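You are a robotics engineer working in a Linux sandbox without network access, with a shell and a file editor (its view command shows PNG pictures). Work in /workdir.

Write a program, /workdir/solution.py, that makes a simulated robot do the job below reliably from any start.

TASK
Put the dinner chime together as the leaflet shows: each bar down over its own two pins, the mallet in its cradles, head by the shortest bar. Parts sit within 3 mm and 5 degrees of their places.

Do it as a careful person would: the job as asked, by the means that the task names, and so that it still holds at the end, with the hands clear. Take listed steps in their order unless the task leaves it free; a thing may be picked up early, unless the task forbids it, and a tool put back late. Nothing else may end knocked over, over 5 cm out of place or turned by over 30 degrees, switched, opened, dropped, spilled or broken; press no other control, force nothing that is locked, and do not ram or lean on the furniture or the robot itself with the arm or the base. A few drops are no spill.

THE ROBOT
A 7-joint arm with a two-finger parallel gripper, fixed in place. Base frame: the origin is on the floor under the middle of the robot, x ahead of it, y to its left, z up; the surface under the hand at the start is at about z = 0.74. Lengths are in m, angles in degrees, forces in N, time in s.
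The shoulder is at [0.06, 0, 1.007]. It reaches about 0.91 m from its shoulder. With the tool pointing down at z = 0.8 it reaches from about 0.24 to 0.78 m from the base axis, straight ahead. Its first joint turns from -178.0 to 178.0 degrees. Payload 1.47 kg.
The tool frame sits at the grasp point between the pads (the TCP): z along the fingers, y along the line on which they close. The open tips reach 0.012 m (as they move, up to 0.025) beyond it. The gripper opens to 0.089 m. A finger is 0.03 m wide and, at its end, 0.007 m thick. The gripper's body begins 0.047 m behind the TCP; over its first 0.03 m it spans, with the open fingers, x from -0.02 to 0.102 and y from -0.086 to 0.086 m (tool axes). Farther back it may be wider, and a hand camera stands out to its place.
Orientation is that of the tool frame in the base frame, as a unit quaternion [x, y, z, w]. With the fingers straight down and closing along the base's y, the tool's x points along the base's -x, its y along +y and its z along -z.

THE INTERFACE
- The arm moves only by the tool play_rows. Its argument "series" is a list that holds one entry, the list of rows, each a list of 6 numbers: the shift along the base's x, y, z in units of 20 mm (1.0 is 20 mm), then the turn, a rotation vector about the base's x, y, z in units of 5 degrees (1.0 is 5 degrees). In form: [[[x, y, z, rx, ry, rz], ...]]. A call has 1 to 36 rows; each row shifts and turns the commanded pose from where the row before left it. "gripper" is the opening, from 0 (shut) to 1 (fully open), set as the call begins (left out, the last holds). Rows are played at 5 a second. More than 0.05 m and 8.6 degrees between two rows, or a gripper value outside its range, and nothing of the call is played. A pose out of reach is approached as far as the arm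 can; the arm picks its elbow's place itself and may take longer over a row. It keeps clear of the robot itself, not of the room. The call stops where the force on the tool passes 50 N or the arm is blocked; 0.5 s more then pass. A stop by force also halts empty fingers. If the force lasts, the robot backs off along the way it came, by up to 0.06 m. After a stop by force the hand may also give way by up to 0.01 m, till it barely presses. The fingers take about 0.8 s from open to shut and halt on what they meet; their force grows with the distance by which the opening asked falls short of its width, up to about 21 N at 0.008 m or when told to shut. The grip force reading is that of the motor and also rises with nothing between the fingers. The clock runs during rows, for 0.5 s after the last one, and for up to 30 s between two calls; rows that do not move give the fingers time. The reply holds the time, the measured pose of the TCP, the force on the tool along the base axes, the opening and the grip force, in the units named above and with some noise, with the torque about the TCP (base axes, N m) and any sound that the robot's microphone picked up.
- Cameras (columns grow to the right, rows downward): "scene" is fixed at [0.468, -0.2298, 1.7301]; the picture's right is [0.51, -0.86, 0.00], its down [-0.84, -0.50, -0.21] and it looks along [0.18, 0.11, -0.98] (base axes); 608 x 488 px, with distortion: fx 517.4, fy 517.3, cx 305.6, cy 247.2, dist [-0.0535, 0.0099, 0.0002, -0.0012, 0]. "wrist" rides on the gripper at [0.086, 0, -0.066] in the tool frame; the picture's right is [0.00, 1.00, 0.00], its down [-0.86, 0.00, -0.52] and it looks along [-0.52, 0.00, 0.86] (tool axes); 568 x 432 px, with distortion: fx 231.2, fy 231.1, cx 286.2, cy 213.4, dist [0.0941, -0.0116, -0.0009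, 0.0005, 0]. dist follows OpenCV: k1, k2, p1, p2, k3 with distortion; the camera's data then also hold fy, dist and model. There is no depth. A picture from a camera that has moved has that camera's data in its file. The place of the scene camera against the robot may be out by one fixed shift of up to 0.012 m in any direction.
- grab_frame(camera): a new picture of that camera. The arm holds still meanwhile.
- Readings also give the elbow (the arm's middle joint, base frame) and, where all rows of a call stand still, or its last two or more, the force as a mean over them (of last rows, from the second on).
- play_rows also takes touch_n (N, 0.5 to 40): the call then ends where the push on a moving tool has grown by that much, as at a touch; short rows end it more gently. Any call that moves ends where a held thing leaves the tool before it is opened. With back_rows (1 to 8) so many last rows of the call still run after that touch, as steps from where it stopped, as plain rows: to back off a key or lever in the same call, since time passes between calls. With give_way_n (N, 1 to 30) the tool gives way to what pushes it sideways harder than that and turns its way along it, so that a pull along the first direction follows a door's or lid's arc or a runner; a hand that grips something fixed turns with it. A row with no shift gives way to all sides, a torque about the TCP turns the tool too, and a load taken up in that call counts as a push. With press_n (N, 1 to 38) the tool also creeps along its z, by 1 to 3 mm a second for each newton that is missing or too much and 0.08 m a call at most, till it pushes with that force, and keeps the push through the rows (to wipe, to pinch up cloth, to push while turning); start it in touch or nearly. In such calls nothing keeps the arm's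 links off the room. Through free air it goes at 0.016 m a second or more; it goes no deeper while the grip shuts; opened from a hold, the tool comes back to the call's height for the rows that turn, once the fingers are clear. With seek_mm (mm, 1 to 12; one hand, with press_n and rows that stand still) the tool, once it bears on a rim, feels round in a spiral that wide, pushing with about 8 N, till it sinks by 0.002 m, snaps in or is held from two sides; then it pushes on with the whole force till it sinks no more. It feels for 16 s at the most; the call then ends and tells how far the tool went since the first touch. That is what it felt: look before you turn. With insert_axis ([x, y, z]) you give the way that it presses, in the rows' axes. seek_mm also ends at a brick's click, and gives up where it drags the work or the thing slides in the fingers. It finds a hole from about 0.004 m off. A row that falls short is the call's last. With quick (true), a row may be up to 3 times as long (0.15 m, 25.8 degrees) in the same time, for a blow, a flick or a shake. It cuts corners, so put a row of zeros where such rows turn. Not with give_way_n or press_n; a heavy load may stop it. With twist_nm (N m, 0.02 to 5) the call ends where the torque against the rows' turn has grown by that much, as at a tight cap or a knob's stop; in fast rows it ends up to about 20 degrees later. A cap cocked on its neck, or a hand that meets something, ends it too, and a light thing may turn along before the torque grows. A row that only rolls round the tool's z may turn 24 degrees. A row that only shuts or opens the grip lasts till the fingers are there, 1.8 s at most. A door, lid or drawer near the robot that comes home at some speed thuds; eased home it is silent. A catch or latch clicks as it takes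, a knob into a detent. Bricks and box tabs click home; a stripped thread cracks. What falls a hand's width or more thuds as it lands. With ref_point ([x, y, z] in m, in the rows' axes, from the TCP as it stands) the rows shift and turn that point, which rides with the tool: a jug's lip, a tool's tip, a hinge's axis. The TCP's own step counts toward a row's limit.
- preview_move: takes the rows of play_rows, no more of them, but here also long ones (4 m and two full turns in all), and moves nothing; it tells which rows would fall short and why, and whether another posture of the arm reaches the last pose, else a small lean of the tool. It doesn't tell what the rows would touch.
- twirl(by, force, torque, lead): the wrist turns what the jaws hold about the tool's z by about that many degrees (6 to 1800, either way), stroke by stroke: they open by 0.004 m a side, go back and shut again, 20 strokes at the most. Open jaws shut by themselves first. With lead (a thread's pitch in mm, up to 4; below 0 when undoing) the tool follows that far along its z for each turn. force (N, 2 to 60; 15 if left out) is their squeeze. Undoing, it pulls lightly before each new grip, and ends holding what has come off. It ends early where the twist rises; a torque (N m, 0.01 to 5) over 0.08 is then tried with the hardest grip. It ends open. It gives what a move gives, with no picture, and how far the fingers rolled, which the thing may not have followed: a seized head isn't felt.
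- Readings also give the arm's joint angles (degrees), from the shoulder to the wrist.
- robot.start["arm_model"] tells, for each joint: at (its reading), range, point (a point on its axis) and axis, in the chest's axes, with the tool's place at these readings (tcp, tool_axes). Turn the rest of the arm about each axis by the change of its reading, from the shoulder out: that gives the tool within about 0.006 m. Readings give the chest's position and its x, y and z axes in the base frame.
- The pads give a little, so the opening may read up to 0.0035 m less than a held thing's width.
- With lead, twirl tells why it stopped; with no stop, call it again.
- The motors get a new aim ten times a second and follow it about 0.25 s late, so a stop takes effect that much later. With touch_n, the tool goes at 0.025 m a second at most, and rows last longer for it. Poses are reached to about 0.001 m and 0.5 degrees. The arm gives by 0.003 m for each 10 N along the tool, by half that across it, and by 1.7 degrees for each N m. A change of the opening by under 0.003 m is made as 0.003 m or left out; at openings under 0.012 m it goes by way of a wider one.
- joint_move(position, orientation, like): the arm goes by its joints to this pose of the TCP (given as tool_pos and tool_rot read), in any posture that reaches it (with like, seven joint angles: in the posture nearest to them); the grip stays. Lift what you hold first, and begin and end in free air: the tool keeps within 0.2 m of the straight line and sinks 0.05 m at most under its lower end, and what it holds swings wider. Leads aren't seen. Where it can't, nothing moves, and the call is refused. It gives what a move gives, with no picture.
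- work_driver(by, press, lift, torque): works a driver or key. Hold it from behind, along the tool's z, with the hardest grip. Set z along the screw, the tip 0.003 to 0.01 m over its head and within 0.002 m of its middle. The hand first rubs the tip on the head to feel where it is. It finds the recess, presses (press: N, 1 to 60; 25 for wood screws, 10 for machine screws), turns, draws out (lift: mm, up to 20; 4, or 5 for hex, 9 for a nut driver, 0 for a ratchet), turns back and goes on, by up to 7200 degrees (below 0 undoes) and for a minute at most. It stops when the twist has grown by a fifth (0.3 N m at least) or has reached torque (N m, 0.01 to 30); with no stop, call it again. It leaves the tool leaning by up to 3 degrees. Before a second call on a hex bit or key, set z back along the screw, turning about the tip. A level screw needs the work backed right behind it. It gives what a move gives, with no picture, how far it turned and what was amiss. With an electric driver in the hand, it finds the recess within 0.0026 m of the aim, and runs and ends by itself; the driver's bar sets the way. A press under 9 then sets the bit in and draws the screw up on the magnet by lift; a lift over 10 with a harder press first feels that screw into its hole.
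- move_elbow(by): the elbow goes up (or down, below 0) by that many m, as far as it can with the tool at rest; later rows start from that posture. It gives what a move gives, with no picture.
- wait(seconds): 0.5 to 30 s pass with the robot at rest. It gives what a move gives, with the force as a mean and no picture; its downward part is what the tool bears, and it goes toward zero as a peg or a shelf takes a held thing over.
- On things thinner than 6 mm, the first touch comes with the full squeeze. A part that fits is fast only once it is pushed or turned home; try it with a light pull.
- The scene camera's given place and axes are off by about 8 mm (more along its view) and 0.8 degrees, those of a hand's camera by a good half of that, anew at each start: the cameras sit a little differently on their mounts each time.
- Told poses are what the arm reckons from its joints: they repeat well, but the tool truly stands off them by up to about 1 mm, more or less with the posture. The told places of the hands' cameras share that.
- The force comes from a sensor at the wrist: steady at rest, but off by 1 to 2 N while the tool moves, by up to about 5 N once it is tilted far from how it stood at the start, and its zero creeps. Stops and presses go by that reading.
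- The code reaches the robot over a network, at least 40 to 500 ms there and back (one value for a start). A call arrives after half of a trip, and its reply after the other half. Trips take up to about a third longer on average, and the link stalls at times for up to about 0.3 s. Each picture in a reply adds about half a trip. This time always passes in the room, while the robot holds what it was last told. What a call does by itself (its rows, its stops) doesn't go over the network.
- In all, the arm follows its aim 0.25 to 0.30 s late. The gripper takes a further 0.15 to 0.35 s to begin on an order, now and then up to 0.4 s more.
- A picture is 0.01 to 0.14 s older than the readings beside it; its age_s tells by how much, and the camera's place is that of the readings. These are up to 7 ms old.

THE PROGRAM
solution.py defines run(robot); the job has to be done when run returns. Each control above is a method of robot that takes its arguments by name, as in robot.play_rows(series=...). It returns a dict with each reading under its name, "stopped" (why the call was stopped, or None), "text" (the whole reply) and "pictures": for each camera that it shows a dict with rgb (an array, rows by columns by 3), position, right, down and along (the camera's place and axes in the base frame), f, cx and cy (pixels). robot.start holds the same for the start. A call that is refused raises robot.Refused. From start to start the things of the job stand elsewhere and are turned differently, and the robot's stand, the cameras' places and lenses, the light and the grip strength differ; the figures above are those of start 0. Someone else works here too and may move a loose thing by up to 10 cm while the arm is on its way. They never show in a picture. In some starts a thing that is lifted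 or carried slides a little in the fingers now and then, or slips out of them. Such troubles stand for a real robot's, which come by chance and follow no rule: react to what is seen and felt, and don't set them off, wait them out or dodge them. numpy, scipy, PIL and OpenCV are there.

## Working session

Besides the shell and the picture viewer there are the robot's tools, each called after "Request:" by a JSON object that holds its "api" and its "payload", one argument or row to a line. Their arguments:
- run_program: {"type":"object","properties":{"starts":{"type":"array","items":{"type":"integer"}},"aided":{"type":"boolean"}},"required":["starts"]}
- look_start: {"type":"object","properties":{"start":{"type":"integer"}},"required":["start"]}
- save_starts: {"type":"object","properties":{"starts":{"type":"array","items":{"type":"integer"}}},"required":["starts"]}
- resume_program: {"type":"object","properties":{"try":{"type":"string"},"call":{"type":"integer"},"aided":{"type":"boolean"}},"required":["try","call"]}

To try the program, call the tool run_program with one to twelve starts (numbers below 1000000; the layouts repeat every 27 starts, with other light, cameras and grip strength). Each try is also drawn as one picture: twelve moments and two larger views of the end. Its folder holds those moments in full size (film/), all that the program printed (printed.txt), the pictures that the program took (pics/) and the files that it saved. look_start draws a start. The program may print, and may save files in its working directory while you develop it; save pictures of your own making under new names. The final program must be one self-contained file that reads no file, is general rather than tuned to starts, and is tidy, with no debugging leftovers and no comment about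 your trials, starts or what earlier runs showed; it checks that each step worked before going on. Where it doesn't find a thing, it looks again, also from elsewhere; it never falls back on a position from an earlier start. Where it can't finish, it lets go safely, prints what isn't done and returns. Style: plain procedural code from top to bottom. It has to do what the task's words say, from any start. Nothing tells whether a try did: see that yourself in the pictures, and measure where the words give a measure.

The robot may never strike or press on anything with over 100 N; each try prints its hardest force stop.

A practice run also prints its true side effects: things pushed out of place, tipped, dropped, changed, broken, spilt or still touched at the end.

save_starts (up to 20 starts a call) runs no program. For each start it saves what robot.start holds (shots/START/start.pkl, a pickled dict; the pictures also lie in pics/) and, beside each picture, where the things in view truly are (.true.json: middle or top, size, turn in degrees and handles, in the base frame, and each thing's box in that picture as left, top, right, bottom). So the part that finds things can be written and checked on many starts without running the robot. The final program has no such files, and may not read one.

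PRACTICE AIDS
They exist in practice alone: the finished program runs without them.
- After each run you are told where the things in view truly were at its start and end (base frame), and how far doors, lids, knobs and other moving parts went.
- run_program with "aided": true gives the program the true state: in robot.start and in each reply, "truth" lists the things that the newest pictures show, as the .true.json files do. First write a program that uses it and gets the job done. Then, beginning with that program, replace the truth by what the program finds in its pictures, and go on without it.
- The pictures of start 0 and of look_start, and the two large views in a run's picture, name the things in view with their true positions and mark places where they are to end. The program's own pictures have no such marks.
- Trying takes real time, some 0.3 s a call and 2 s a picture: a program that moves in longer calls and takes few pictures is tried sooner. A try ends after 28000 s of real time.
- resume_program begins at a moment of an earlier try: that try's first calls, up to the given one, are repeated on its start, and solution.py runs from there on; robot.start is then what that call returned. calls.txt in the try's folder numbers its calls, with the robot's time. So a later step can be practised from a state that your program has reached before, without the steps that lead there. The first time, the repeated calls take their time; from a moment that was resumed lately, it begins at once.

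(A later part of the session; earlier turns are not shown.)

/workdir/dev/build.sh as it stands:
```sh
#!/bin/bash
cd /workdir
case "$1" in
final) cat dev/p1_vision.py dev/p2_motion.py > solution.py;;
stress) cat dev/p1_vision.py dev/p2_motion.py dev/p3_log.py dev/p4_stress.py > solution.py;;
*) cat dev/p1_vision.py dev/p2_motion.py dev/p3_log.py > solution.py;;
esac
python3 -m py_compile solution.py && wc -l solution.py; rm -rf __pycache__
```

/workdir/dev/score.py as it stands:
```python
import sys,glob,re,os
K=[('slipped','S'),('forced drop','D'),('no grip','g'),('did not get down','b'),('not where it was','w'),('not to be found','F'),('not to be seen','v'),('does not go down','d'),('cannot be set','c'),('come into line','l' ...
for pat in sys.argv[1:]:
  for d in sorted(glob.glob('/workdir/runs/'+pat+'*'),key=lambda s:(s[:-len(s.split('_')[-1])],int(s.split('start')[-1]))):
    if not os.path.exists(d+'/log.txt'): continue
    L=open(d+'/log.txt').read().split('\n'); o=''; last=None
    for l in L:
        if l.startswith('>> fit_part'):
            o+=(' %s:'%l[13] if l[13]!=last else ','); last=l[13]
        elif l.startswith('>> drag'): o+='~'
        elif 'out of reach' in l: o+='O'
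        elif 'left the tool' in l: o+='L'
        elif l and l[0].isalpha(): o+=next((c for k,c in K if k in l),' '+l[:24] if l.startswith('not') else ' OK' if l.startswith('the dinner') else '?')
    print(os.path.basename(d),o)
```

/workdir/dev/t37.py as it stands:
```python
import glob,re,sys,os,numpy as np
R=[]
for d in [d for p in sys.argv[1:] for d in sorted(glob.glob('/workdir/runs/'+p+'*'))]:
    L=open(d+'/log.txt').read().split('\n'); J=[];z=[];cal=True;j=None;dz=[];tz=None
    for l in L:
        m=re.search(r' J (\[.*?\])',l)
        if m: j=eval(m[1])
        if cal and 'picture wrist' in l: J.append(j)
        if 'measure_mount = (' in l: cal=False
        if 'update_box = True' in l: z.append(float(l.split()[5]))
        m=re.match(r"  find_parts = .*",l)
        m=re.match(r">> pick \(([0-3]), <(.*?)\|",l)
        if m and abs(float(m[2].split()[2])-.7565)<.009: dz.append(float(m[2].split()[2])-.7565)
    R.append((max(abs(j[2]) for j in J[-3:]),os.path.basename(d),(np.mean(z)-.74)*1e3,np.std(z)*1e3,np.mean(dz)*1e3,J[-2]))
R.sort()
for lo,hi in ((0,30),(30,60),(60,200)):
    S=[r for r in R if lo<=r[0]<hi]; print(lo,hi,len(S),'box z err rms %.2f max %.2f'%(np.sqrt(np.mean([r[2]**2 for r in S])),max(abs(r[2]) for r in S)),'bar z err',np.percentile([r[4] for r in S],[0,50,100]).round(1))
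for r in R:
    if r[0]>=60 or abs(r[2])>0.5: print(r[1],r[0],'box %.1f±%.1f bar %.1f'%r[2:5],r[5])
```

```bash
cd /workdir; cat dev/p2_motion.py
```

```text
# ---------------------------------------------------------------- moving the arm

def attitude(heading, pitch, roll=0.0):
    """Fingers down with the camera toward heading; pitch swings the tips that way, roll swings them to its left."""
    return turn("ZXY", [heading, roll, -pitch]) @ np.diag([1.0, -1, -1, 1])


def angles_of(tool, near):
    """Heading, pitch and roll of the tool, with the heading within half a turn of near."""
    heading, roll, dip = Rotation.from_matrix(tool[:3, :3] * [1, -1, -1]).as_euler("ZXY", degrees=True)
    return np.array([near + wrap(heading - near), -dip, roll])


def azimuth(pose):
    return bearing(pose[:3, 3] - SHOULDER)


def nearer_way(heading, pose):
    """The heading or its opposite, whichever turns the wrist less at this pose."""
    return azimuth(pose) + wrap(2 * (heading - azimuth(pose))) / 2


def stretch(tool):
    """How far the wrist is from the shoulder."""
    to_shoulder = SHOULDER - tool[:3, 3] + WRIST_BACK * tool[:3, 2]
    along = to_shoulder @ tool[:3, 2]
    return np.hypot(np.linalg.norm(to_shoulder - along * tool[:3, 2]) - WRIST_ASIDE, along)


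def within_reach(tool):
    """The pose drawn toward the robot until the arm reaches it."""
    inward = shift(*0.001 * unit((SHOULDER - tool[:3, 3]) * [1, 1, 0]))
    for _ in range(400):
        if stretch(tool) > MOST_STRETCH:
            tool = inward @ tool
    return tool


def strain(tool):
    """How awkward a pose is for the arm, with room to rise from it; infinite where it is out of reach."""
    spare = min(MOST_STRETCH - max(stretch(tool), stretch(shift(z=0.025) @ tool)), stretch(tool) - LEAST_STRETCH)
    wrist_turn = abs(wrap(bearing(tool[:3, 0]) - azimuth(tool)))
    if spare < 0.002 or wrist_turn > MOST_TWIST:
        return np.inf
    return max(0.012 - spare, 0) / 0.005 + (wrist_turn / 90) ** 3


def note_readings(reply):
    tool = shift(*reply["tool_pos"])
    tool[:3, :3] = Rotation.from_quat(reply["tool_rot"]).as_matrix()
    state.update(tool=tool, heading=angles_of(tool, state["heading"])[0], opening=reply["opening"],
                 joints=np.array(reply["joint angles"]))


def play(rows, **options):
    """Play rows, and tell whether they all ran as asked."""
    for first in range(0, len(rows), 36):
        try:
            reply = state["robot"].play_rows(series=[rows[first:first + 36]], **options)
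        except state["robot"].Refused as refusal:
            print("a move was refused:", refusal)
            return False
        note_readings(reply)
        if reply["stopped"] or "out of reach" in reply["text"]:
            return False
    return True


def move(goal, step=0.03, unwind=False, **options):
    """Go straight to a pose of the tool, or as near as the arm reaches, and tell whether it got there."""
    start = state["tool"]
    first = angles_of(start, state["heading"])
    last = angles_of(goal, azimuth(goal) if unwind else first[0])
    way = goal[:3, 3] - start[:3, 3]
    count = int(np.ceil(max(np.linalg.norm(way) / step, np.linalg.norm(last - first) / 6, 1)))
    poses = [start] + [within_reach(shift(*start[:3, 3] + share * way) @ attitude(*first + share * (last - first)))
                       for share in np.linspace(0, 1, count + 1)[1:]]
    rows = [[*(after[:3, 3] - before[:3, 3]) / 0.02,
             *Rotation.from_matrix(after[:3, :3] @ before[:3, :3].T).as_rotvec(degrees=True) / 5]
            for before, after in zip(poses, poses[1:])]
    state["heading"] = (first[0] + last[0]) / 2
    rows += [[0] * 6] * max(2, 6 - count)
    return play(np.array(rows).tolist(), **options) and np.linalg.norm((state["tool"] - poses[-1])[:3, 3]) < 0.005


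def feel_toward(goal, touch=4, **options):
    """Go gently to a pose, or until something is touched twice; one touch may be no more than a jolt."""
    return any(move(goal, 0.005, touch_n=touch, **options) for _ in range(2))


def rise(by):
    return move(shift(z=by) @ state["tool"], 0.012)


def set_opening(opening):
    return play([[0.0] * 6] * 3, gripper=min(opening / FULL_OPENING, 1.0))


def at_clear_height(tool):
    """The pose, raised if need be so that the fingers and what they hold pass over everything."""
    points = np.vstack([finger_points(width, side) for width in (0.0, FULL_OPENING) for side in (-1, 1)])
    if state["in_hand"] is not None:
        part, pose = state["in_hand"]
        radius = HEAD_RADIUS if part == MALLET else BAR_THICK / 2
        points = np.vstack([points, carry(pose, [[end * LENGTHS[part] / 2, 0, -radius] for end in (-1, 1)])])
    return shift(z=max(state["table"] + CLEAR_HEIGHT - carry(tool, points)[:, 2].min(), 0)) @ tool


def travel(goal, **options):
    """Go up to a clear height, then over to above the goal. Tells whether it got there."""
    raised = at_clear_height(state["tool"])
    if raised[2, 3] > state["tool"][2, 3] + 0.003 and not move(raised, 0.015):
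        return False
    return move(at_clear_height(goal), unwind=True, **options)


def is_above(goal):
    """Whether the tool stands nearly over a pose, and is turned nearly like it."""
    return np.linalg.norm((goal - state["tool"])[:2, 3]) < 0.012 and goal[:3, 0] @ state["tool"][:3, 0] > 0.98


def relax_arm():
    """If the arm has wound itself up, give it its natural posture back, high above the table.

    The told pose of the tool is off by an amount that depends on the posture, so all measuring is done in this one.
    """
    place = shift(0.42, -0.15, state["table"] + 0.28)
    tool = place @ attitude(azimuth(place), 0)
    winding = state["joints"][::2] - [azimuth(state["tool"]), 0, 0, 0]
    if np.abs(winding).max() > 60 and travel(tool):
        try:
            note_readings(state["robot"].joint_move(
                position=tool[:3, 3].tolist(), orientation=Rotation.from_matrix(tool[:3, :3]).as_quat().tolist(),
                like=[float(azimuth(place)), 0, 0, 105, 0, 75, 0]))
        except state["robot"].Refused as refusal:
            print("the arm keeps its posture:", refusal)


def view_from_above(point, heading, height=0.12):
    """A wrist picture of a place, taken with the hand open and a little short of it."""
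    place = shift(point[0], point[1], state["table"] + height) @ turn("z", heading)
    travel(place @ shift(x=-0.03) @ attitude(0, USUAL_PITCH), gripper=1.0)
    return look()


def view_along(pose):
    """A wrist picture of a part, with the hand turned along it the nearer way."""
    height = np.clip(pose[2, 3] - state["table"] + 0.10, 0.12, 0.16)
    return view_from_above(pose[:3, 3], nearer_way(bearing(pose[:3, 0]), pose), height)


def look(camera="wrist"):
    picture = state["robot"].grab_frame(camera=camera)["pictures"][camera]
    return make_view(picture, state["opening"] if camera == "wrist" else None)


def stand_back():
    """Take the hand away from the work, out of the scene camera's way."""
    place = shift(0.26, 0.30, state["table"] + 0.25)
    return travel(place @ attitude(azimuth(place), 0), gripper=1.0)


# ---------------------------------------------------------------- looking for things

def search_views(around):
    """Pictures from one place after another, for as long as the caller wants more."""
    if around is not None:
        yield view_from_above(around[:3, 3], azimuth(around), 0.19)
    yield look("scene")
    for x, y in ((0.62, -0.40), (0.62, -0.15), (0.62, 0.10), (0.42, 0.05), (0.42, -0.20), (0.40, -0.45)):
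        yield view_from_above((x, y), azimuth(shift(x, y)), 0.17)
    stand_back()
    yield look("scene")


def calibrate():
    """Find the box, and from three views of it the error of the wrist camera's mount. Tells whether that worked."""
    for view in itertools.chain([state["first_view"]], search_views(None), search_views(None)):
        box, views, boxes = find_box(view), [], []
        relax_arm()
        for aside, height in ((-50, 0.12), (0, 0.15), (50, 0.12)):
            if box is not None:
                views.append(view_from_above(box[:3, 3], azimuth(box) + aside, height))
                box = find_box(views[-1])
                boxes.append(box)
        measured = None if box is None else measure_mount(views, boxes)
        if measured is not None:
            state.update(mount_error=measured[0], box=measured[1], table=measured[1][2, 3])
            for earlier in views:
                state["last_seen"].update(find_parts(dict(earlier, camera=earlier["told"] @ measured[0], exact=True)))
            return True
    return False


def past_load(view):
    """The view with a held mallet masked, as the side of its shaft looks like the box's rim."""
    clear = view["clear"].copy()
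    if state["in_hand"] is not None and state["in_hand"][0] == MALLET:
        corners = [[x, y, 0] for x in (-LENGTHS[MALLET] / 2, 0, HEAD_X) for y in (-0.007, 0.007)]
        cv2.fillConvexPoly(clear, cv2.convexHull(project(view, carry(held_pose(), corners)).astype(np.int32)), 0)
    return dict(view, clear=clear)


def update_box(view, hidden=range(MALLET)):
    """Measure the box anew in a wrist picture, not relying on the felts of hidden bars. Tells whether it was seen.

    A picture that shows little of the box can only confirm that it stands where it stood. A box that seems to have
    been moved has to have its bars on it.
    """
    view, covered = past_load(view), state["seated"] | set(hidden)
    fits = [fit_box(view, state["box"], covered, (3, 2, 2))]
    if fits[0][1] < 0.85:
        starts = [start for start in (state["box"], find_box(view)) if start is not None]
        fits += [fit_box(view, start @ shift(y=aside), covered, (6, 3, 2, 2))
                 for start in starts for aside in (0, -0.006, 0.006)]
    box, share = best_of(fits)
    if np.linalg.norm((box - state["box"])[:2, 3]) < 0.008:
        sure = share > 0.75
    else:
        bars = state["seated"] - {MALLET}
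        sure = share > 0.6 and (not bars or any(refit(view, bar, seat(box, bar)) is not None for bar in bars))
    if sure:
        state["box"] = box
    return sure or fits[0][1] > 0.4


def locate_box():
    """A wrist picture from above the box, wherever it now is."""
    guesses = itertools.chain([state["box"]], map(find_box, search_views(state["box"])))
    for guess in (guess for guess in guesses if guess is not None):
        view = view_from_above(guess[:3, 3], azimuth(guess), 0.14)
        if update_box(view):
            return view
    return None


def guesses_at(part):
    """Places where a part may be, the likeliest first."""
    last_seen = state["last_seen"].get(part)
    yield last_seen if last_seen is not None else find_parts(state["first_view"]).get(part)
    for view in search_views(last_seen):
        yield find_parts(view).get(part)


def locate(part):
    """Bring the camera above a part and measure it and its neighbours from there."""
    for guess in (guess for guess in guesses_at(part) if guess is not None):
        view = view_along(guess)
        if over_box(guess[:3, 3]):
            update_box(view)
        state["nearby"] = find_parts(view)
        state["last_seen"].update(state["nearby"])
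        if part in state["nearby"]:
            return state["nearby"][part]
    return None


def laid_flat(view, bar, pose):
    """A picture tells heights only roughly, so a bar that seems to lie on the table or a rest is fitted just there."""
    for z in state["table"] + np.array([0, STRIPS_TOP]) + BAR_THICK / 2:
        if abs(pose[2, 3] - z) < 0.0045 and abs(pose[2, 0]) < 0.05 and abs(pose[2, 1]) < 0.14:
            flat = shift(*at_height(view, pose[:3, 3], z)) @ turn("z", bearing(pose[:3, 0]))
            return fit(view, flat, part_outline(bar), [0.002, 0.002, 1e-4, 1e-4, 1e-4, 0.02], (3, 2))[0]
    return pose


def refit(view, part, pose):
    """The pose of a part that is expected within a few millimetres, or None if it is not there."""
    height, roll, tilt = (0.001, 1e-4, 0.015) if part == MALLET else (0.004, 0.01 + abs(pose[2, 1]) / 4, 0.05)
    pose, share = fit(view, pose, part_outline(part), [0.005, 0.005, height, roll, tilt, 0.05], (7, 4, 3, 2, 2))
    if share <= 0.62:
        return None
    return pose if part == MALLET else laid_flat(view, part, pose)


def measure_in_hand(view):
    """Measure how the part lies between the fingers. Tells whether it was seen.

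    It is taken to have slid or tipped far only if clearly more of the picture's edges speak for that.
    """
    part, expected = state["in_hand"]
    spreads, fits = [0.008, 0.002, 0.0003 if part == MALLET else 0.003, 1e-4, 0.1, 0.02], []
    for tip, slide in itertools.product((0, 10, -10, 22, -22, 35, -35), (0, 0.009, -0.009, 0.02, -0.02)):
        start = state["tool"] @ shift(z=0.018) @ turn("y", tip) @ shift(z=-0.018) @ expected @ shift(x=slide)
        pose, share = fit(view, start, part_outline(part), spreads, (8, 5, 3, 2, 2))
        if share > 0.6:
            points = share * len(outline_in_sight(view, pose, part_outline(part)))
            fits.append((pose, points * (0.8 if tip or slide else 1)))
        if share > 0.82 and not (tip or slide):
            break
    if fits:
        state["last_seen"][part] = best_of(fits)[0]
        state["in_hand"] = part, np.linalg.inv(state["tool"]) @ state["last_seen"][part]
    return bool(fits)


def off_seat(part, pose):
    """How far a part is from its place: the worse of its two supported points, sideways and in height."""
    place = np.linalg.inv(seat(state["box"], part)) @ pose
    if part != MALLET and place[0, 0] < 0:
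        place = place @ turn("z", 180)
    points = np.array([[side * HOLE_SHARE * LENGTHS[part], 0, 0] for side in (-1, 1)])
    errors = carry(place, points) - points
    return np.linalg.norm(errors[:, :2], axis=1).max(), np.abs(errors[:, 2]).max()


def is_seated(view, part):
    """Whether a part is seen in its place. The pins leave a bar no play, but the mallet may lie too far along."""
    pose = refit(view, part, seat(state["box"], part))
    if pose is None:
        return False
    sideways, height = off_seat(part, pose)
    return sideways < (0.0022 if part == MALLET else 0.004) and height < 0.006


def still_seated():
    """Look over the parts that were set in; one that is in doubt gets a look from straight above."""
    view = locate_box()
    if view is None:
        return set()
    return {part for part in state["seated"]
            if is_seated(view, part) or is_seated(view_along(seat(state["box"], part)), part)}


# ---------------------------------------------------------------- planning grips

def width_of(part):
    return 2 * SHAFT_RADIUS if part == MALLET else BAR_WIDTH


def obstacles(part, others):
    """What the hand has to stay above, as the middle of a top face with half its length and width."""
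    box = state["box"]
    blocks = [(shift(z=state["table"]), 9, 9), (box @ shift(z=BOX_TOP), BOX_X, BOX_Y)]
    blocks += [(box @ shift(x, CRADLES_Y, CRADLE_TOP), 0.006, 0.013) for x in CRADLES_X]
    for bar, side in itertools.product(range(MALLET), (-1, 1)):
        pin = box @ shift(SLOTS_X[bar], SLOTS_Y + side * HOLE_SHARE * LENGTHS[bar])
        blocks += [(pin @ shift(z=FELT_TOP), FELT_X, FELT_Y), (pin @ shift(z=PIN_TOP), 0.003, 0.003)]
    others = {**others, **{other: seat(box, other) for other in state["seated"]}}
    for other, pose in others.items():
        if other == MALLET != part:
            blocks += [(pose @ shift(z=SHAFT_RADIUS), LENGTHS[MALLET] / 2, SHAFT_RADIUS),
                       (pose @ shift(HEAD_X, 0, HEAD_RADIUS), HEAD_RADIUS, HEAD_RADIUS)]
        elif other != part:
            blocks.append((pose @ shift(z=BAR_THICK / 2), LENGTHS[other] / 2, BAR_WIDTH / 2))
    return [(np.linalg.inv(pose), half_x, half_y) for pose, half_x, half_y in blocks]


def rest_under(part, pose):
    """The two supports of a part that lies on a rest, in the same form as the obstacles."""
    x, z, half = (REST_CRADLES_X, SHAFT_RADIUS, 0.011) if part == MALLET else (STRIPS_X, -BAR_THICK / 2, 0.06)
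    return [(np.linalg.inv(pose @ shift(side * x, 0, z)), 0.008, half) for side in (-1, 1)]


@functools.lru_cache(maxsize=None)
def hand_points(*openings):
    """Points all over the hand in the tool frame, with the fingers at each of these openings."""
    return np.array([[x, side * (opening / 2 + out), tip_length(opening) - back]
                     for opening in openings for back, thick in [(0.006, 0.0075), (0.018, 0.0085)] + FINGER_SHAPE
                     for x in np.linspace(-FINGER_HALF, FINGER_HALF, 7) for out in (0, thick / 2, thick)
                     for side in (-1, 1)] + HAND_BODY)


def lift_needed(tool, openings, blocks, margin=0.001):
    """How much higher the hand would have to be to stay a millimetre above all the blocks, widened by a margin."""
    points, lift = carry(tool, hand_points(*openings)), 0.0
    for inverse, half_x, half_y in blocks:
        x, y, z = carry(inverse, points).T
        lift = np.max(0.001 - z[(np.abs(x) < half_x + margin) & (np.abs(y) < half_y + margin)], initial=lift)
    return lift


def grip_on(part, offset, pitch, depth):
    """The tool in the frame of a part that points the hand's way, with the pads' lower corner depth below it."""
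    corner = -np.copysign(FINGER_HALF, pitch)
    return (shift(offset + corner * (1 - abs(pitch) / 45), 0, -depth) @ attitude(0, pitch)
            @ shift(-corner, 0, -tip_length(width_of(part))))


def plan_placing(part, in_hand, target):
    """The best way to lay the held part on a target pose: its cost, and the part's spin that leaves it the same."""
    if part == MALLET:
        spins = [(abs(roll) / 8, turn("x", roll)) for roll in range(-35, 36, 5)]
    else:
        spins = [(0, np.eye(4)), (0, turn("z", 180))]
    tools = [target @ spin @ np.linalg.inv(in_hand) for _, spin in spins]
    blocks = obstacles(part, {})
    for cost, index in sorted((cost + strain(tools[index]), index) for index, (cost, _) in enumerate(spins)):
        if cost < np.inf:
            lift = lift_needed(tools[index], (width_of(part), width_of(part) + 0.008), blocks)
            if lift < (0.002 if part == MALLET else 0.005):
                return cost + lift / 0.002, spins[index][1]
    return np.inf, None


def plan_grip(part, pose, variant):
    """The best grip that takes a part from this pose and also sets it in its place.

    Gives the tool's pose, the opening to come down with, and the part's pose in the hand.
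    """
    blocks = obstacles(part, state["nearby"])
    if not on_table(part, pose) and not over_box(pose[:3, 3], 0.05):
        blocks += rest_under(part, pose)
    if part == MALLET:
        depth, slack, usual, offsets = 0.009, 0.005, -0.012, np.arange(-0.062, 0.055, 0.01)
        skews = [(abs(roll) / 5, turn("x", roll)) for roll in range(-30, 31, 10)]
    else:
        depth, slack, usual, offsets = 0.008, 0.006, 0.0, np.linspace(-1, 1, 17) * (LENGTHS[part] / 2 - 0.017)
        skews = [(abs(yaw) / 1.5, turn("z", yaw)) for yaw in range(-32, 33, 4)]
    if is_canted(part, pose):
        cant = np.degrees(np.arcsin(pose[2, 1]))
        skews = [(abs(roll) / 4, turn("x", roll) @ shift(z=-abs(roll) / 6000))
                 for roll in np.linspace(-cant, cant, 9)]
    usual += (0, 0.012, -0.012, 0, 0.03, -0.03)[variant]
    choices = sorted((abs(pitch - USUAL_PITCH) / 10 + abs(offset - usual) / 0.012 + skews[skew][0], pitch, offset, skew)
                     for pitch in range(-10, 46, 5) for offset in offsets for skew in range(len(skews)))
    best = np.inf, None
    for (cost, pitch, offset, skew), way in itertools.product(choices, (1, -1)):
        if cost >= best[0]:
            break
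        along, grip = shift(x=offset) @ turn("z", 90 - 90 * way), grip_on(part, 0, pitch, depth)
        tool = pose @ along @ skews[skew][1] @ grip
        cost += strain(tool)
        if cost >= best[0]:
            continue
        wide, narrow = width_of(part) + 0.04 * abs(skews[skew][1][1, 0]) + np.array([0.016, 0.008])
        lift = lift_needed(tool, (width_of(part), narrow), blocks)
        if lift > slack:
            continue
        cramped = sum(lift_needed(tool, (width_of(part), opening), blocks, 0.004) > lift + 0.001
                      for opening in (wide, narrow))
        in_hand = np.linalg.inv(along @ shift(z=lift) @ grip)
        cost += lift / 0.002 + 1.5 * cramped ** 2 + plan_placing(part, in_hand, seat(state["box"], part))[0]
        if cost < best[0]:
            best = cost, (shift(z=lift) @ tool, narrow if cramped else wide, in_hand)
    return best[1]


# ---------------------------------------------------------------- picking and placing

def holding(part):
    return abs(state["opening"] - width_of(part)) < 0.004


def held_pose():
    return state["tool"] @ state["in_hand"][1]


def let_go(part):
    """Ease off and open just wide enough, until the fingers are free; then draw them straight up."""
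    state["last_seen"][part], state["in_hand"] = held_pose(), None
    held = state["opening"]
    if held > LEAST_HELD:
        for _ in range(4):
            rise(0.001)
            if set_opening(held + 0.008) and state["opening"] > held + 0.003:
                break
    rise(0.04)


def drag_clear(part, pose, variant):
    """Press lightly on a fallen part that the fingers do not get round, and draw it to where there is room."""
    x, y, _ = carry(np.linalg.inv(state["box"]), pose[:3, 3])
    if on_table(part, pose) and variant % 2 and not over_box(pose[:3, 3], 0.07):
        away = azimuth(pose) + 180
    elif on_table(part, pose):
        away = bearing(state["box"][:3, :3] @ ([x, 0, 0] if abs(x) - BOX_X > abs(y) - BOX_Y else [0, y, 0]))
    elif is_canted(part, pose):
        away = bearing(pose[:3, 1] * pose[2, 1])
    else:
        return
    step = turn("z", away)[:3, 0]
    spot = carry(pose, [0.03 if part == MALLET else 0, 0, 0]) + 0.008 * step
    tool = shift(*spot) @ shift(z=half_height(part, pose) + tip_length(0.0)) @ attitude(nearer_way(away, pose), 0)
    if strain(tool) < np.inf and travel(tool, gripper=0.0):
        feel_toward(shift(z=-0.003) @ tool, 2)
        if state["tool"][2, 3] < tool[2, 3] + 0.004:
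            move(shift(*0.035 * step) @ state["tool"], 0.003, press_n=4)
        rise(0.04)


def pick(part, pose, variant):
    """Come down on a part, looking again on the way, and lift it. Tells whether it is well in the hand.

    A bar that was taken up canted is not: it has to be laid down for a fresh grip.
    """
    for height in (0.05, 0.03):
        plan = plan_grip(part, pose, variant)
        if plan is None:
            print(f"no grip reaches the {NAMES[part]}")
            drag_clear(part, pose, variant)
            return False
        tool, opening, in_hand = plan
        if not (is_above(tool) or travel(tool, gripper=opening / FULL_OPENING)):
            return False
        if not feel_toward(shift(z=height) @ tool, gripper=opening / FULL_OPENING):
            return False
        pose = refit(look(), part, pose)
        if pose is None:
            print(f"the {NAMES[part]} is not where it was")
            return False
        state["last_seen"][part] = pose
    feel_toward(tool)
    seen = refit(look(), part, pose)
    if seen is None or np.linalg.norm((seen - pose)[:2, 3]) > 0.004:
        print(f"the {NAMES[part]} is not where it was")
        return False
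    if state["tool"][2, 3] - tool[2, 3] > 0.005:
        print(f"the fingers did not get down round the {NAMES[part]}")
        drag_clear(part, pose, variant)
        return False
    set_opening(0.0)
    state["in_hand"] = part, np.linalg.inv(state["tool"]) @ tool @ in_hand
    state["home"].setdefault(part, held_pose())
    return holding(part) and rise(0.025) and check_load(part, False) and not is_canted(part, pose)


def check_load(part, with_box=True):
    """Measure the held part and the box anew, and tell whether both were seen."""
    if not holding(part):
        print(f"the {NAMES[part]} slipped out of the fingers")
        return False
    view = look()
    if not measure_in_hand(view) or with_box and not update_box(view, [part]):
        print(f"the {NAMES[part]} or the box is not to be seen")
        return False
    return True


def line_up(part):
    """Bring the held part just over its place, by the wrist picture. Gives the tool's pose that sets it in."""
    for tolerance in np.linspace(0.0004, 0.0018, 8):
        place, in_hand = seat(state["box"], part), state["in_hand"][1]
        spin = plan_placing(part, in_hand, place)[1]
        if spin is None:
            print(f"the {NAMES[part]} cannot be set in as it lies in the hand")
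            return None
        tool = place @ spin @ np.linalg.inv(in_hand)
        sideways, height = off_seat(part, held_pose())
        if sideways < tolerance and height < HOVER + 0.004:
            return tool
        if is_above(tool):
            feel_toward(shift(z=HOVER) @ tool)
        else:
            travel(tool)
        if not check_load(part):
            return None
    print(f"the {NAMES[part]} does not come into line")
    return None


def set_in(part):
    """Lower the held part into its place until it touches. Tells whether it is seen to be down."""
    for touch, tolerance in ((3, 0.0011), (5, 0.0015), (8, 0.002)):
        tool = line_up(part)
        if tool is None:
            return False
        feel_toward(shift(z=-0.003) @ tool, touch)
        if not check_load(part):
            return False
        sideways, height = off_seat(part, held_pose())
        if sideways < (tolerance if part == MALLET else 0.003) and height < 0.007:
            return True
        rise(max(HOVER - height, 0.005))
        if not check_load(part):
            return False
    print(f"the {NAMES[part]} does not go down")
    return False


def put_back(part):
    """Lay what the hand still holds where it first lay, or right below if the arm does not get there."""
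    set_opening(0.0)
    tools = [state["home"][part] @ turn("z", spin) @ np.linalg.inv(state["in_hand"][1]) for spin in (0, 180)]
    tool = within_reach(min(tools, key=lambda pose: abs(wrap(bearing(pose[:3, 0]) - azimuth(pose)))))
    there = state["opening"] < LEAST_HELD or is_above(tool) or travel(tool)
    if state["opening"] > LEAST_HELD:
        drop = state["tool"][2, 3] - (tool[2, 3] - 0.004 if there else state["table"])
        feel_toward(shift(z=-drop) @ state["tool"], 3)
    let_go(part)


def fit_part(part, variant):
    """One attempt at getting a part to its place, or else laying it down. Tells whether it is seen to sit there."""
    if variant and locate_box() is None:
        print("the box is not to be found")
        return False
    relax_arm()
    pose = locate(part)
    if pose is None:
        print(f"the {NAMES[part]} is not to be found")
        return False
    if off_seat(part, pose)[0] < 0.005 and is_seated(look(), part):
        return True
    if pick(part, pose, variant) and set_in(part):
        let_go(part)
        view = look()
        return update_box(view, [part]) and is_seated(view, part)
    if state["in_hand"] is not None:
        put_back(part)
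    return False


def run(robot):
    start = robot.start
    state.update(robot=robot, table=0.74, box=None, seated=set(), last_seen={}, nearby={}, home={}, in_hand=None,
                 mount_error=np.eye(4), heading=azimuth(shift(*start["tool_pos"])) - start["joint angles"][6])
    note_readings(start)
    state["first_view"] = make_view(start["pictures"]["scene"])
    state["mount"] = np.linalg.inv(state["tool"]) @ make_view(start["pictures"]["wrist"])["told"]

    if calibrate():
        for _ in range(3):
            for part in range(len(NAMES)):
                if part not in state["seated"] and any(fit_part(part, variant) for variant in range(6)):
                    state["seated"].add(part)
            state["seated"] = still_seated()
            if len(state["seated"]) == len(NAMES):
                break
    else:
        print("the box is not to be found")

    stand_back()
    missing = [name for part, name in enumerate(NAMES) if part not in state["seated"]]
    print("not done: " + ", ".join(missing) if missing else "the dinner chime is together")
```

```bash
cd /workdir; dev/build.sh; cat dev/p3_log.py | head -70; cat dev/chk.py; cat dev/ends.py
```

```text
1232 solution.py


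# ================================================================ DEV LOGGING
import pickle as _pk, time as _tm, functools as _ft
_run = run
import builtins as _b
_log = []
def print(*a):
    if not _log: _log.append(open("log.txt", "w", buffering=1))
    _b.print(*a, file=_log[0])
    if isinstance(a[0], str) and a[0].startswith(("not done", "the dinner")): _b.print(*a)
def _fmt(v):
    if isinstance(v, np.ndarray) and v.shape == (4, 4):
        if v[2, 2] < 0: a = angles_of(v, 0)
        else: a = Rotation.from_matrix(v[:3, :3]).as_euler("ZYX", degrees=True)
        return "<%.4f %.4f %.4f | %.1f %.1f %.1f>" % (*v[:3, 3], *a)
    if isinstance(v, dict) and "rgb" in v: return "view"
    if isinstance(v, dict): return "{" + ", ".join("%s:%s" % (k, _fmt(x)) for k, x in v.items()) + "}"
    if isinstance(v, (tuple, list)): return "(" + ", ".join(map(_fmt, v)) + ")"
    if isinstance(v, float): return "%.4f" % v
    return str(v)
class _R:
    def __init__(s, r): s.r = r; s.start = r.start; s.Refused = r.Refused; s.n = 0; s.truth = {}
    def tr(s, r):
        for t in r.get("truth", []):
            old = s.truth.get(t["name"]); new = (t["centre"], t["yaw"], t["tilt"])
            if old is None or np.abs(np.array(old[0]) - new[0]).max() > 0.0015 or abs(old[1] - new[1]) > 1.5 or abs(old[2]-new[2])>1.5:
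                print("      TRUTH", t["name"], new); s.truth[t["name"]] = new
    def play_rows(s, **k):
        r = s.r.play_rows(**k); s.n += 1
        extra = [l for l in r['text'].split('\n') if not l.split(':')[0] in ('time_s','tool_pos','tool_rot','ft_force','mean force','torque','opening','grip_force','joint angles','elbow','chest position','chest axes',"joints allow a turn about the tool's z of",'taken')]
        t = shift(*r["tool_pos"]); t[:3, :3] = Rotation.from_quat(r["tool_rot"]).as_matrix()
        print("    #%d t%.0f rows%d" % (s.n, r["time_s"], len(k["series"][0])), {a: round(float(b), 2) for a, b in k.items() if a != "series"}, _fmt(t), "F", r.get("mean force", r["ft_force"]), "op", r["opening"], "J", np.round(r["joint angles"]).astype(int).tolist(), extra or "")
        return r
    def grab_frame(s, **k):
        r = s.r.grab_frame(**k); s.n += 1
        st = {a: b for a, b in state.items() if a not in ("robot", "first_view")}
        pic = dict(r["pictures"][k["camera"]]); rgb = pic.pop("rgb")
        cv2.imwrite("v%03d.png" % s.n, np.asarray(rgb)[..., ::-1])
        _pk.dump(dict(pic=pic, state=st, truth=r.get("truth"), camera=k["camera"]), open("v%03d.pkl" % s.n, "wb"))
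        print("    #%d picture" % s.n, k["camera"]); s.tr(r)
        return r
    def __getattr__(s, a):
        def f(**k):
            r = getattr(s.r, a)(**k); s.n += 1; print("    #%d" % s.n, a, r["tool_pos"], np.round(r["joint angles"]).tolist(), r["stopped"]); return r
        return f
def _wrap(name, enter=False, post=None):
    f = globals()[name]
    def g(*a, **k):
        if enter: print(">>", name, _fmt(a))
        t = _tm.process_time(); r = f(*a, **k)
        print("  " + name, "=", _fmt(r), post() if post else "", "(%.1fs)" % (_tm.process_time() - t))
        return r
    globals()[name] = g
for _n in ("fit_part", "pick", "set_in", "put_back"): _wrap(_n, True)
for _n in ("find_box", "find_parts", "plan_grip", "refit", "measure_mount", "off_seat", "is_seated"): _wrap(_n)
_wrap("update_box", post=lambda: _fmt(state["box"]))
_wrap("measure_in_hand", post=lambda: _fmt(state["in_hand"][1][:3, 3].tolist()) + " tip %.1f " % np.degrees(np.arcsin(state["in_hand"][1][2, 0])) + _fmt(state["tool"] @ state["in_hand"][1]))
def run(robot):
    r = _R(robot); r.tr(robot.start); _run(r)
for _n in ("drag_clear",): _wrap(_n, True)
import sys,numpy as np
# line: start bx by byaw  then x y yaw for 4 bars and the mallet
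for l in sys.stdin:
    v=list(map(float,l.split()))
    if not v: continue
    bx,by,a=v[1:4]; c,s=np.cos(np.radians(a)),np.sin(np.radians(a)); out=[]; worst=0; wa=0
    for i,(sx,sy) in enumerate([(-.069,.02),(-.023,.02),(.023,.02),(.069,.02),(0,-.092)]):
        x,y,t=v[4+3*i:7+3*i]; e=np.hypot(x-bx-c*sx+s*sy,y-by-s*sx-c*sy)*1e3
        da=(t-a+180)%360-180 if i==4 else (t-a+90)%180-90
        out.append('%.1f'%e); wa=max(wa,abs(da))
    print(int(v[0]),'mm:',*out,' worst turn',wa)
import cv2,glob,sys,numpy as np
ims=[]
for d in sorted(glob.glob('/workdir/runs/'+sys.argv[1]+'*')):
    f=cv2.imread(d+'/film.png'); im=f[600:1000,70:570].copy(); cv2.putText(im,d[-3:],(5,25),0,.8,(255,255,255),2); ims.append(im)
while len(ims)%4: ims.append(ims[0]*0)
cv2.imwrite('/workdir/dev/a.png',np.vstack([np.hstack(ims[i:i+4]) for i in range(0,len(ims),4)]))
```

Request:
{"api": "run_program", "payload": {
  "starts": [314,318,322,308,309,310],
  "aided": true
}}

```text
start 314: the program ran to its end; ended at 275 s after 171 calls; force stops 0; side effects: none; picture: runs/027_start314/film.png
truly, at the start (base frame, m): dinner chime box middle [0.622, -0.268, 0.772], turned -86.0 degrees; longest chime bar middle [0.71, -0.517, 0.756], turned -93.0 degrees; long chime bar middle [0.662, -0.09, 0.756], turned -90.0 degrees; short chime bar middle [0.714, -0.448, 0.756], turned -93.0 degrees; shortest chime bar middle [0.662, -0.02, 0.756], turned -90.0 degrees; chime mallet middle [0.379, -0.604, 0.75], turned 23.0 degrees; left bar rest middle [0.662, -0.055, 0.746], turned -90.0 degrees
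truly, at the end (base frame, m): dinner chime box middle [0.622, -0.268, 0.772], turned -86.0 degrees; longest chime bar middle [0.637, -0.197, 0.794], turned -86.0 degrees; long chime bar middle [0.641, -0.245, 0.794], turned -86.0 degrees; short chime bar middle [0.644, -0.29, 0.794], turned -86.0 degrees; shortest chime bar middle [0.647, -0.335, 0.794], turned -86.0 degrees; chime mallet middle [0.529, -0.274, 0.8], turned -86.0 degrees
the dinner chime is together

start 318: the program ran to its end; ended at 261 s after 137 calls; force stops 0; side effects: none; picture: runs/027_start318/film.png
truly, at the start (base frame, m): dinner chime box middle [0.598, -0.215, 0.772], turned -95.0 degrees; longest chime bar middle [0.724, -0.468, 0.756], turned -62.0 degrees; long chime bar middle [0.636, -0.027, 0.756], turned -55.0 degrees; short chime bar middle [0.691, -0.406, 0.756], turned -62.0 degrees; shortest chime bar middle [0.596, 0.031, 0.756], turned -55.0 degrees; chime mallet middle [0.317, -0.43, 0.75], turned -15.0 degrees; left bar rest middle [0.616, 0.002, 0.746], turned -55.0 degrees
truly, at the end (base frame, m): dinner chime box middle [0.598, -0.215, 0.772], turned -95.0 degrees; longest chime bar middle [0.624, -0.148, 0.794], turned -94.0 degrees; long chime bar middle [0.621, -0.193, 0.794], turned -95.0 degrees; short chime bar middle [0.617, -0.24, 0.794], turned -95.0 degrees; shortest chime bar middle [0.613, -0.286, 0.794], turned -95.0 degrees; chime mallet middle [0.507, -0.208, 0.8], turned -95.0 degrees
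the dinner chime is together

start 322: the program ran to its end; ended at 278 s after 142 calls; force stops 0; side effects: none; picture: runs/027_start322/film.png
truly, at the start (base frame, m): dinner chime box middle [0.604, -0.187, 0.772], turned -83.0 degrees; longest chime bar middle [0.646, -0.469, 0.756], turned -99.0 degrees; long chime bar middle [0.654, 0.046, 0.756], turned -90.0 degrees; short chime bar middle [0.658, -0.399, 0.756], turned -99.0 degrees; shortest chime bar middle [0.654, 0.116, 0.756], turned -90.0 degrees; chime mallet middle [0.378, -0.434, 0.75], turned 135.0 degrees; left bar rest middle [0.654, 0.081, 0.746], turned -90.0 degrees
truly, at the end (base frame, m): dinner chime box middle [0.604, -0.187, 0.772], turned -83.0 degrees; longest chime bar middle [0.617, -0.116, 0.794], turned -83.0 degrees; long chime bar middle [0.622, -0.161, 0.794], turned -83.0 degrees; short chime bar middle [0.627, -0.206, 0.794], turned -83.0 degrees; shortest chime bar middle [0.633, -0.252, 0.794], turned -83.0 degrees; chime mallet middle [0.513, -0.196, 0.8], turned -83.0 degrees
the dinner chime is together

start 308: the program ran to its end; ended at 231 s after 137 calls; force stops 0; side effects: none; picture: runs/027_start308/film.png
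truly, at the start (base frame, m): dinner chime box middle [0.698, -0.171, 0.772], turned 83.0 degrees; longest chime bar middle [0.718, -0.446, 0.756], turned -79.0 degrees; long chime bar middle [0.664, 0.039, 0.756], turned -111.0 degrees; short chime bar middle [0.704, -0.377, 0.756], turned -79.0 degrees; shortest chime bar middle [0.689, 0.104, 0.756], turned -111.0 degrees; chime mallet middle [0.442, -0.486, 0.75], turned -105.0 degrees
truly, at the end (base frame, m): dinner chime box middle [0.698, -0.171, 0.772], turned 83.0 degrees; longest chime bar middle [0.67, -0.236, 0.794], turned -98.0 degrees; long chime bar middle [0.676, -0.191, 0.794], turned -97.0 degrees; short chime bar middle [0.682, -0.146, 0.794], turned -97.0 degrees; shortest chime bar middle [0.688, -0.1, 0.794], turned -97.0 degrees; chime mallet middle [0.79, -0.183, 0.8], turned 83.0 degrees
the dinner chime is together

start 309: the program ran to its end; ended at 250 s after 149 calls; force stops 0; side effects: none; picture: runs/027_start309/film.png
truly, at the start (base frame, m): dinner chime box middle [0.569, -0.333, 0.772], turned 90.0 degrees; longest chime bar middle [0.673, -0.609, 0.756], turned -79.0 degrees; long chime bar middle [0.484, -0.165, 0.756], turned -93.0 degrees; short chime bar middle [0.659, -0.54, 0.756], turned -79.0 degrees; shortest chime bar middle [0.488, -0.096, 0.756], turned -93.0 degrees; chime mallet middle [0.404, -0.603, 0.75], turned 67.0 degrees; left bar rest middle [0.486, -0.13, 0.746], turned -93.0 degrees
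truly, at the end (base frame, m): dinner chime box middle [0.569, -0.333, 0.772], turned 90.0 degrees; longest chime bar middle [0.55, -0.403, 0.794], turned -90.0 degrees; long chime bar middle [0.55, -0.356, 0.794], turned -90.0 degrees; short chime bar middle [0.549, -0.311, 0.794], turned -90.0 degrees; shortest chime bar middle [0.549, -0.264, 0.794], turned -90.0 degrees; chime mallet middle [0.662, -0.332, 0.8], turned 90.0 degrees
the dinner chime is together

start 310: the program ran to its end; ended at 255 s after 141 calls; force stops 0; side effects: none; picture: runs/027_start310/film.png
truly, at the start (base frame, m): dinner chime box middle [0.662, -0.231, 0.772], turned 0.0 degrees; longest chime bar middle [0.675, -0.478, 0.756], turned -92.0 degrees; long chime bar middle [0.588, -0.049, 0.756], turned -69.0 degrees; short chime bar middle [0.677, -0.408, 0.756], turned -92.0 degrees; shortest chime bar middle [0.563, 0.017, 0.756], turned -69.0 degrees; chime mallet middle [0.557, -0.458, 0.763], turned -92.0 degrees; left bar rest middle [0.575, -0.016, 0.746], turned -69.0 degrees
truly, at the end (base frame, m): dinner chime box middle [0.662, -0.231, 0.772], turned 0.0 degrees; longest chime bar middle [0.594, -0.211, 0.794], turned -180.0 degrees; long chime bar middle [0.639, -0.212, 0.794], turned -180.0 degrees; short chime bar middle [0.685, -0.211, 0.794], turned -180.0 degrees; shortest chime bar middle [0.732, -0.211, 0.794], turned 180.0 degrees; chime mallet middle [0.662, -0.323, 0.8], turned 0.0 degrees
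the dinner chime is together
```

```bash
cd /workdir; python3 dev/score.py 027_; python3 dev/merr.py 027_; python3 dev/t37.py 027_
```

```text
027_start308  0: 1: 2: 3: 4: OK
027_start309  0: 1: 2: 3: 4: OK
027_start310  0: 1: 2:LS, 3: 4: OK
027_start314  0: 1: 2: 3: 4:L,LS, OK
027_start318  0: 1: 2: 3: 4: OK
027_start322  0: 1: 2: 3: 4: OK
027_start308  (0.0062, -0.0000, 0.0240) tip 18.5  ['#130 seen -0.3 true 0.3,-0.8', '#136 seen 0.2 true 0.3,-0.8']
027_start309  (-0.0149, 0.0005, 0.0152) tip -29.3  ['#146 seen 0.5 true 0.9,-1.0', '#148 seen 0.6 true 0.7,-1.0']
027_start310  (0.0055, 0.0003, 0.0247) tip 24.0  ['#136 seen -0.5 true -0.2,0.0', '#140 seen 0.1 true 0.0,-0.0']
027_start314  (0.0128, 0.0006, 0.0318) tip 31.6  ['#168 seen -0.5 true 0.4,-1.2', '#170 seen -0.4 true 0.3,-1.2']
027_start318  (0.0044, -0.0001, 0.0266) tip 24.3  ['#132 seen -0.0 true 0.3,0.7', '#136 seen 0.3 true 0.3,0.7']
027_start322  (-0.0168, 0.0004, 0.0140) tip -21.3  ['#139 seen -1.9 true -3.3,0.6', '#141 seen -1.3 true -3.2,0.6']
numpy/_core/fromnumeric.py:3860: RuntimeWarning: Mean of empty slice.
  return _methods._mean(a, axis=axis, dtype=dtype,
numpy/_core/_methods.py:144: RuntimeWarning: invalid value encountered in scalar divide
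  ret = ret.dtype.type(ret / rcount)
Traceback (most recent call last):
  File "/workdir/dev/t37.py", line 17, in <module>
    S=[r for r in R if lo<=r[0]<hi]; print(lo,hi,len(S),'box z err rms %.2f max %.2f'%(np.sqrt(np.mean([r[2]**2 for r in S])),max(abs(r[2]) for r in S)),'bar z err',np.percentile([r[4] for r in S],[0,50,100]).round(1))
                                                                                                                              ~~~^^^^^^^^^^^^^^^^^^^^^^
ValueError: max() iterable argument is empty
```

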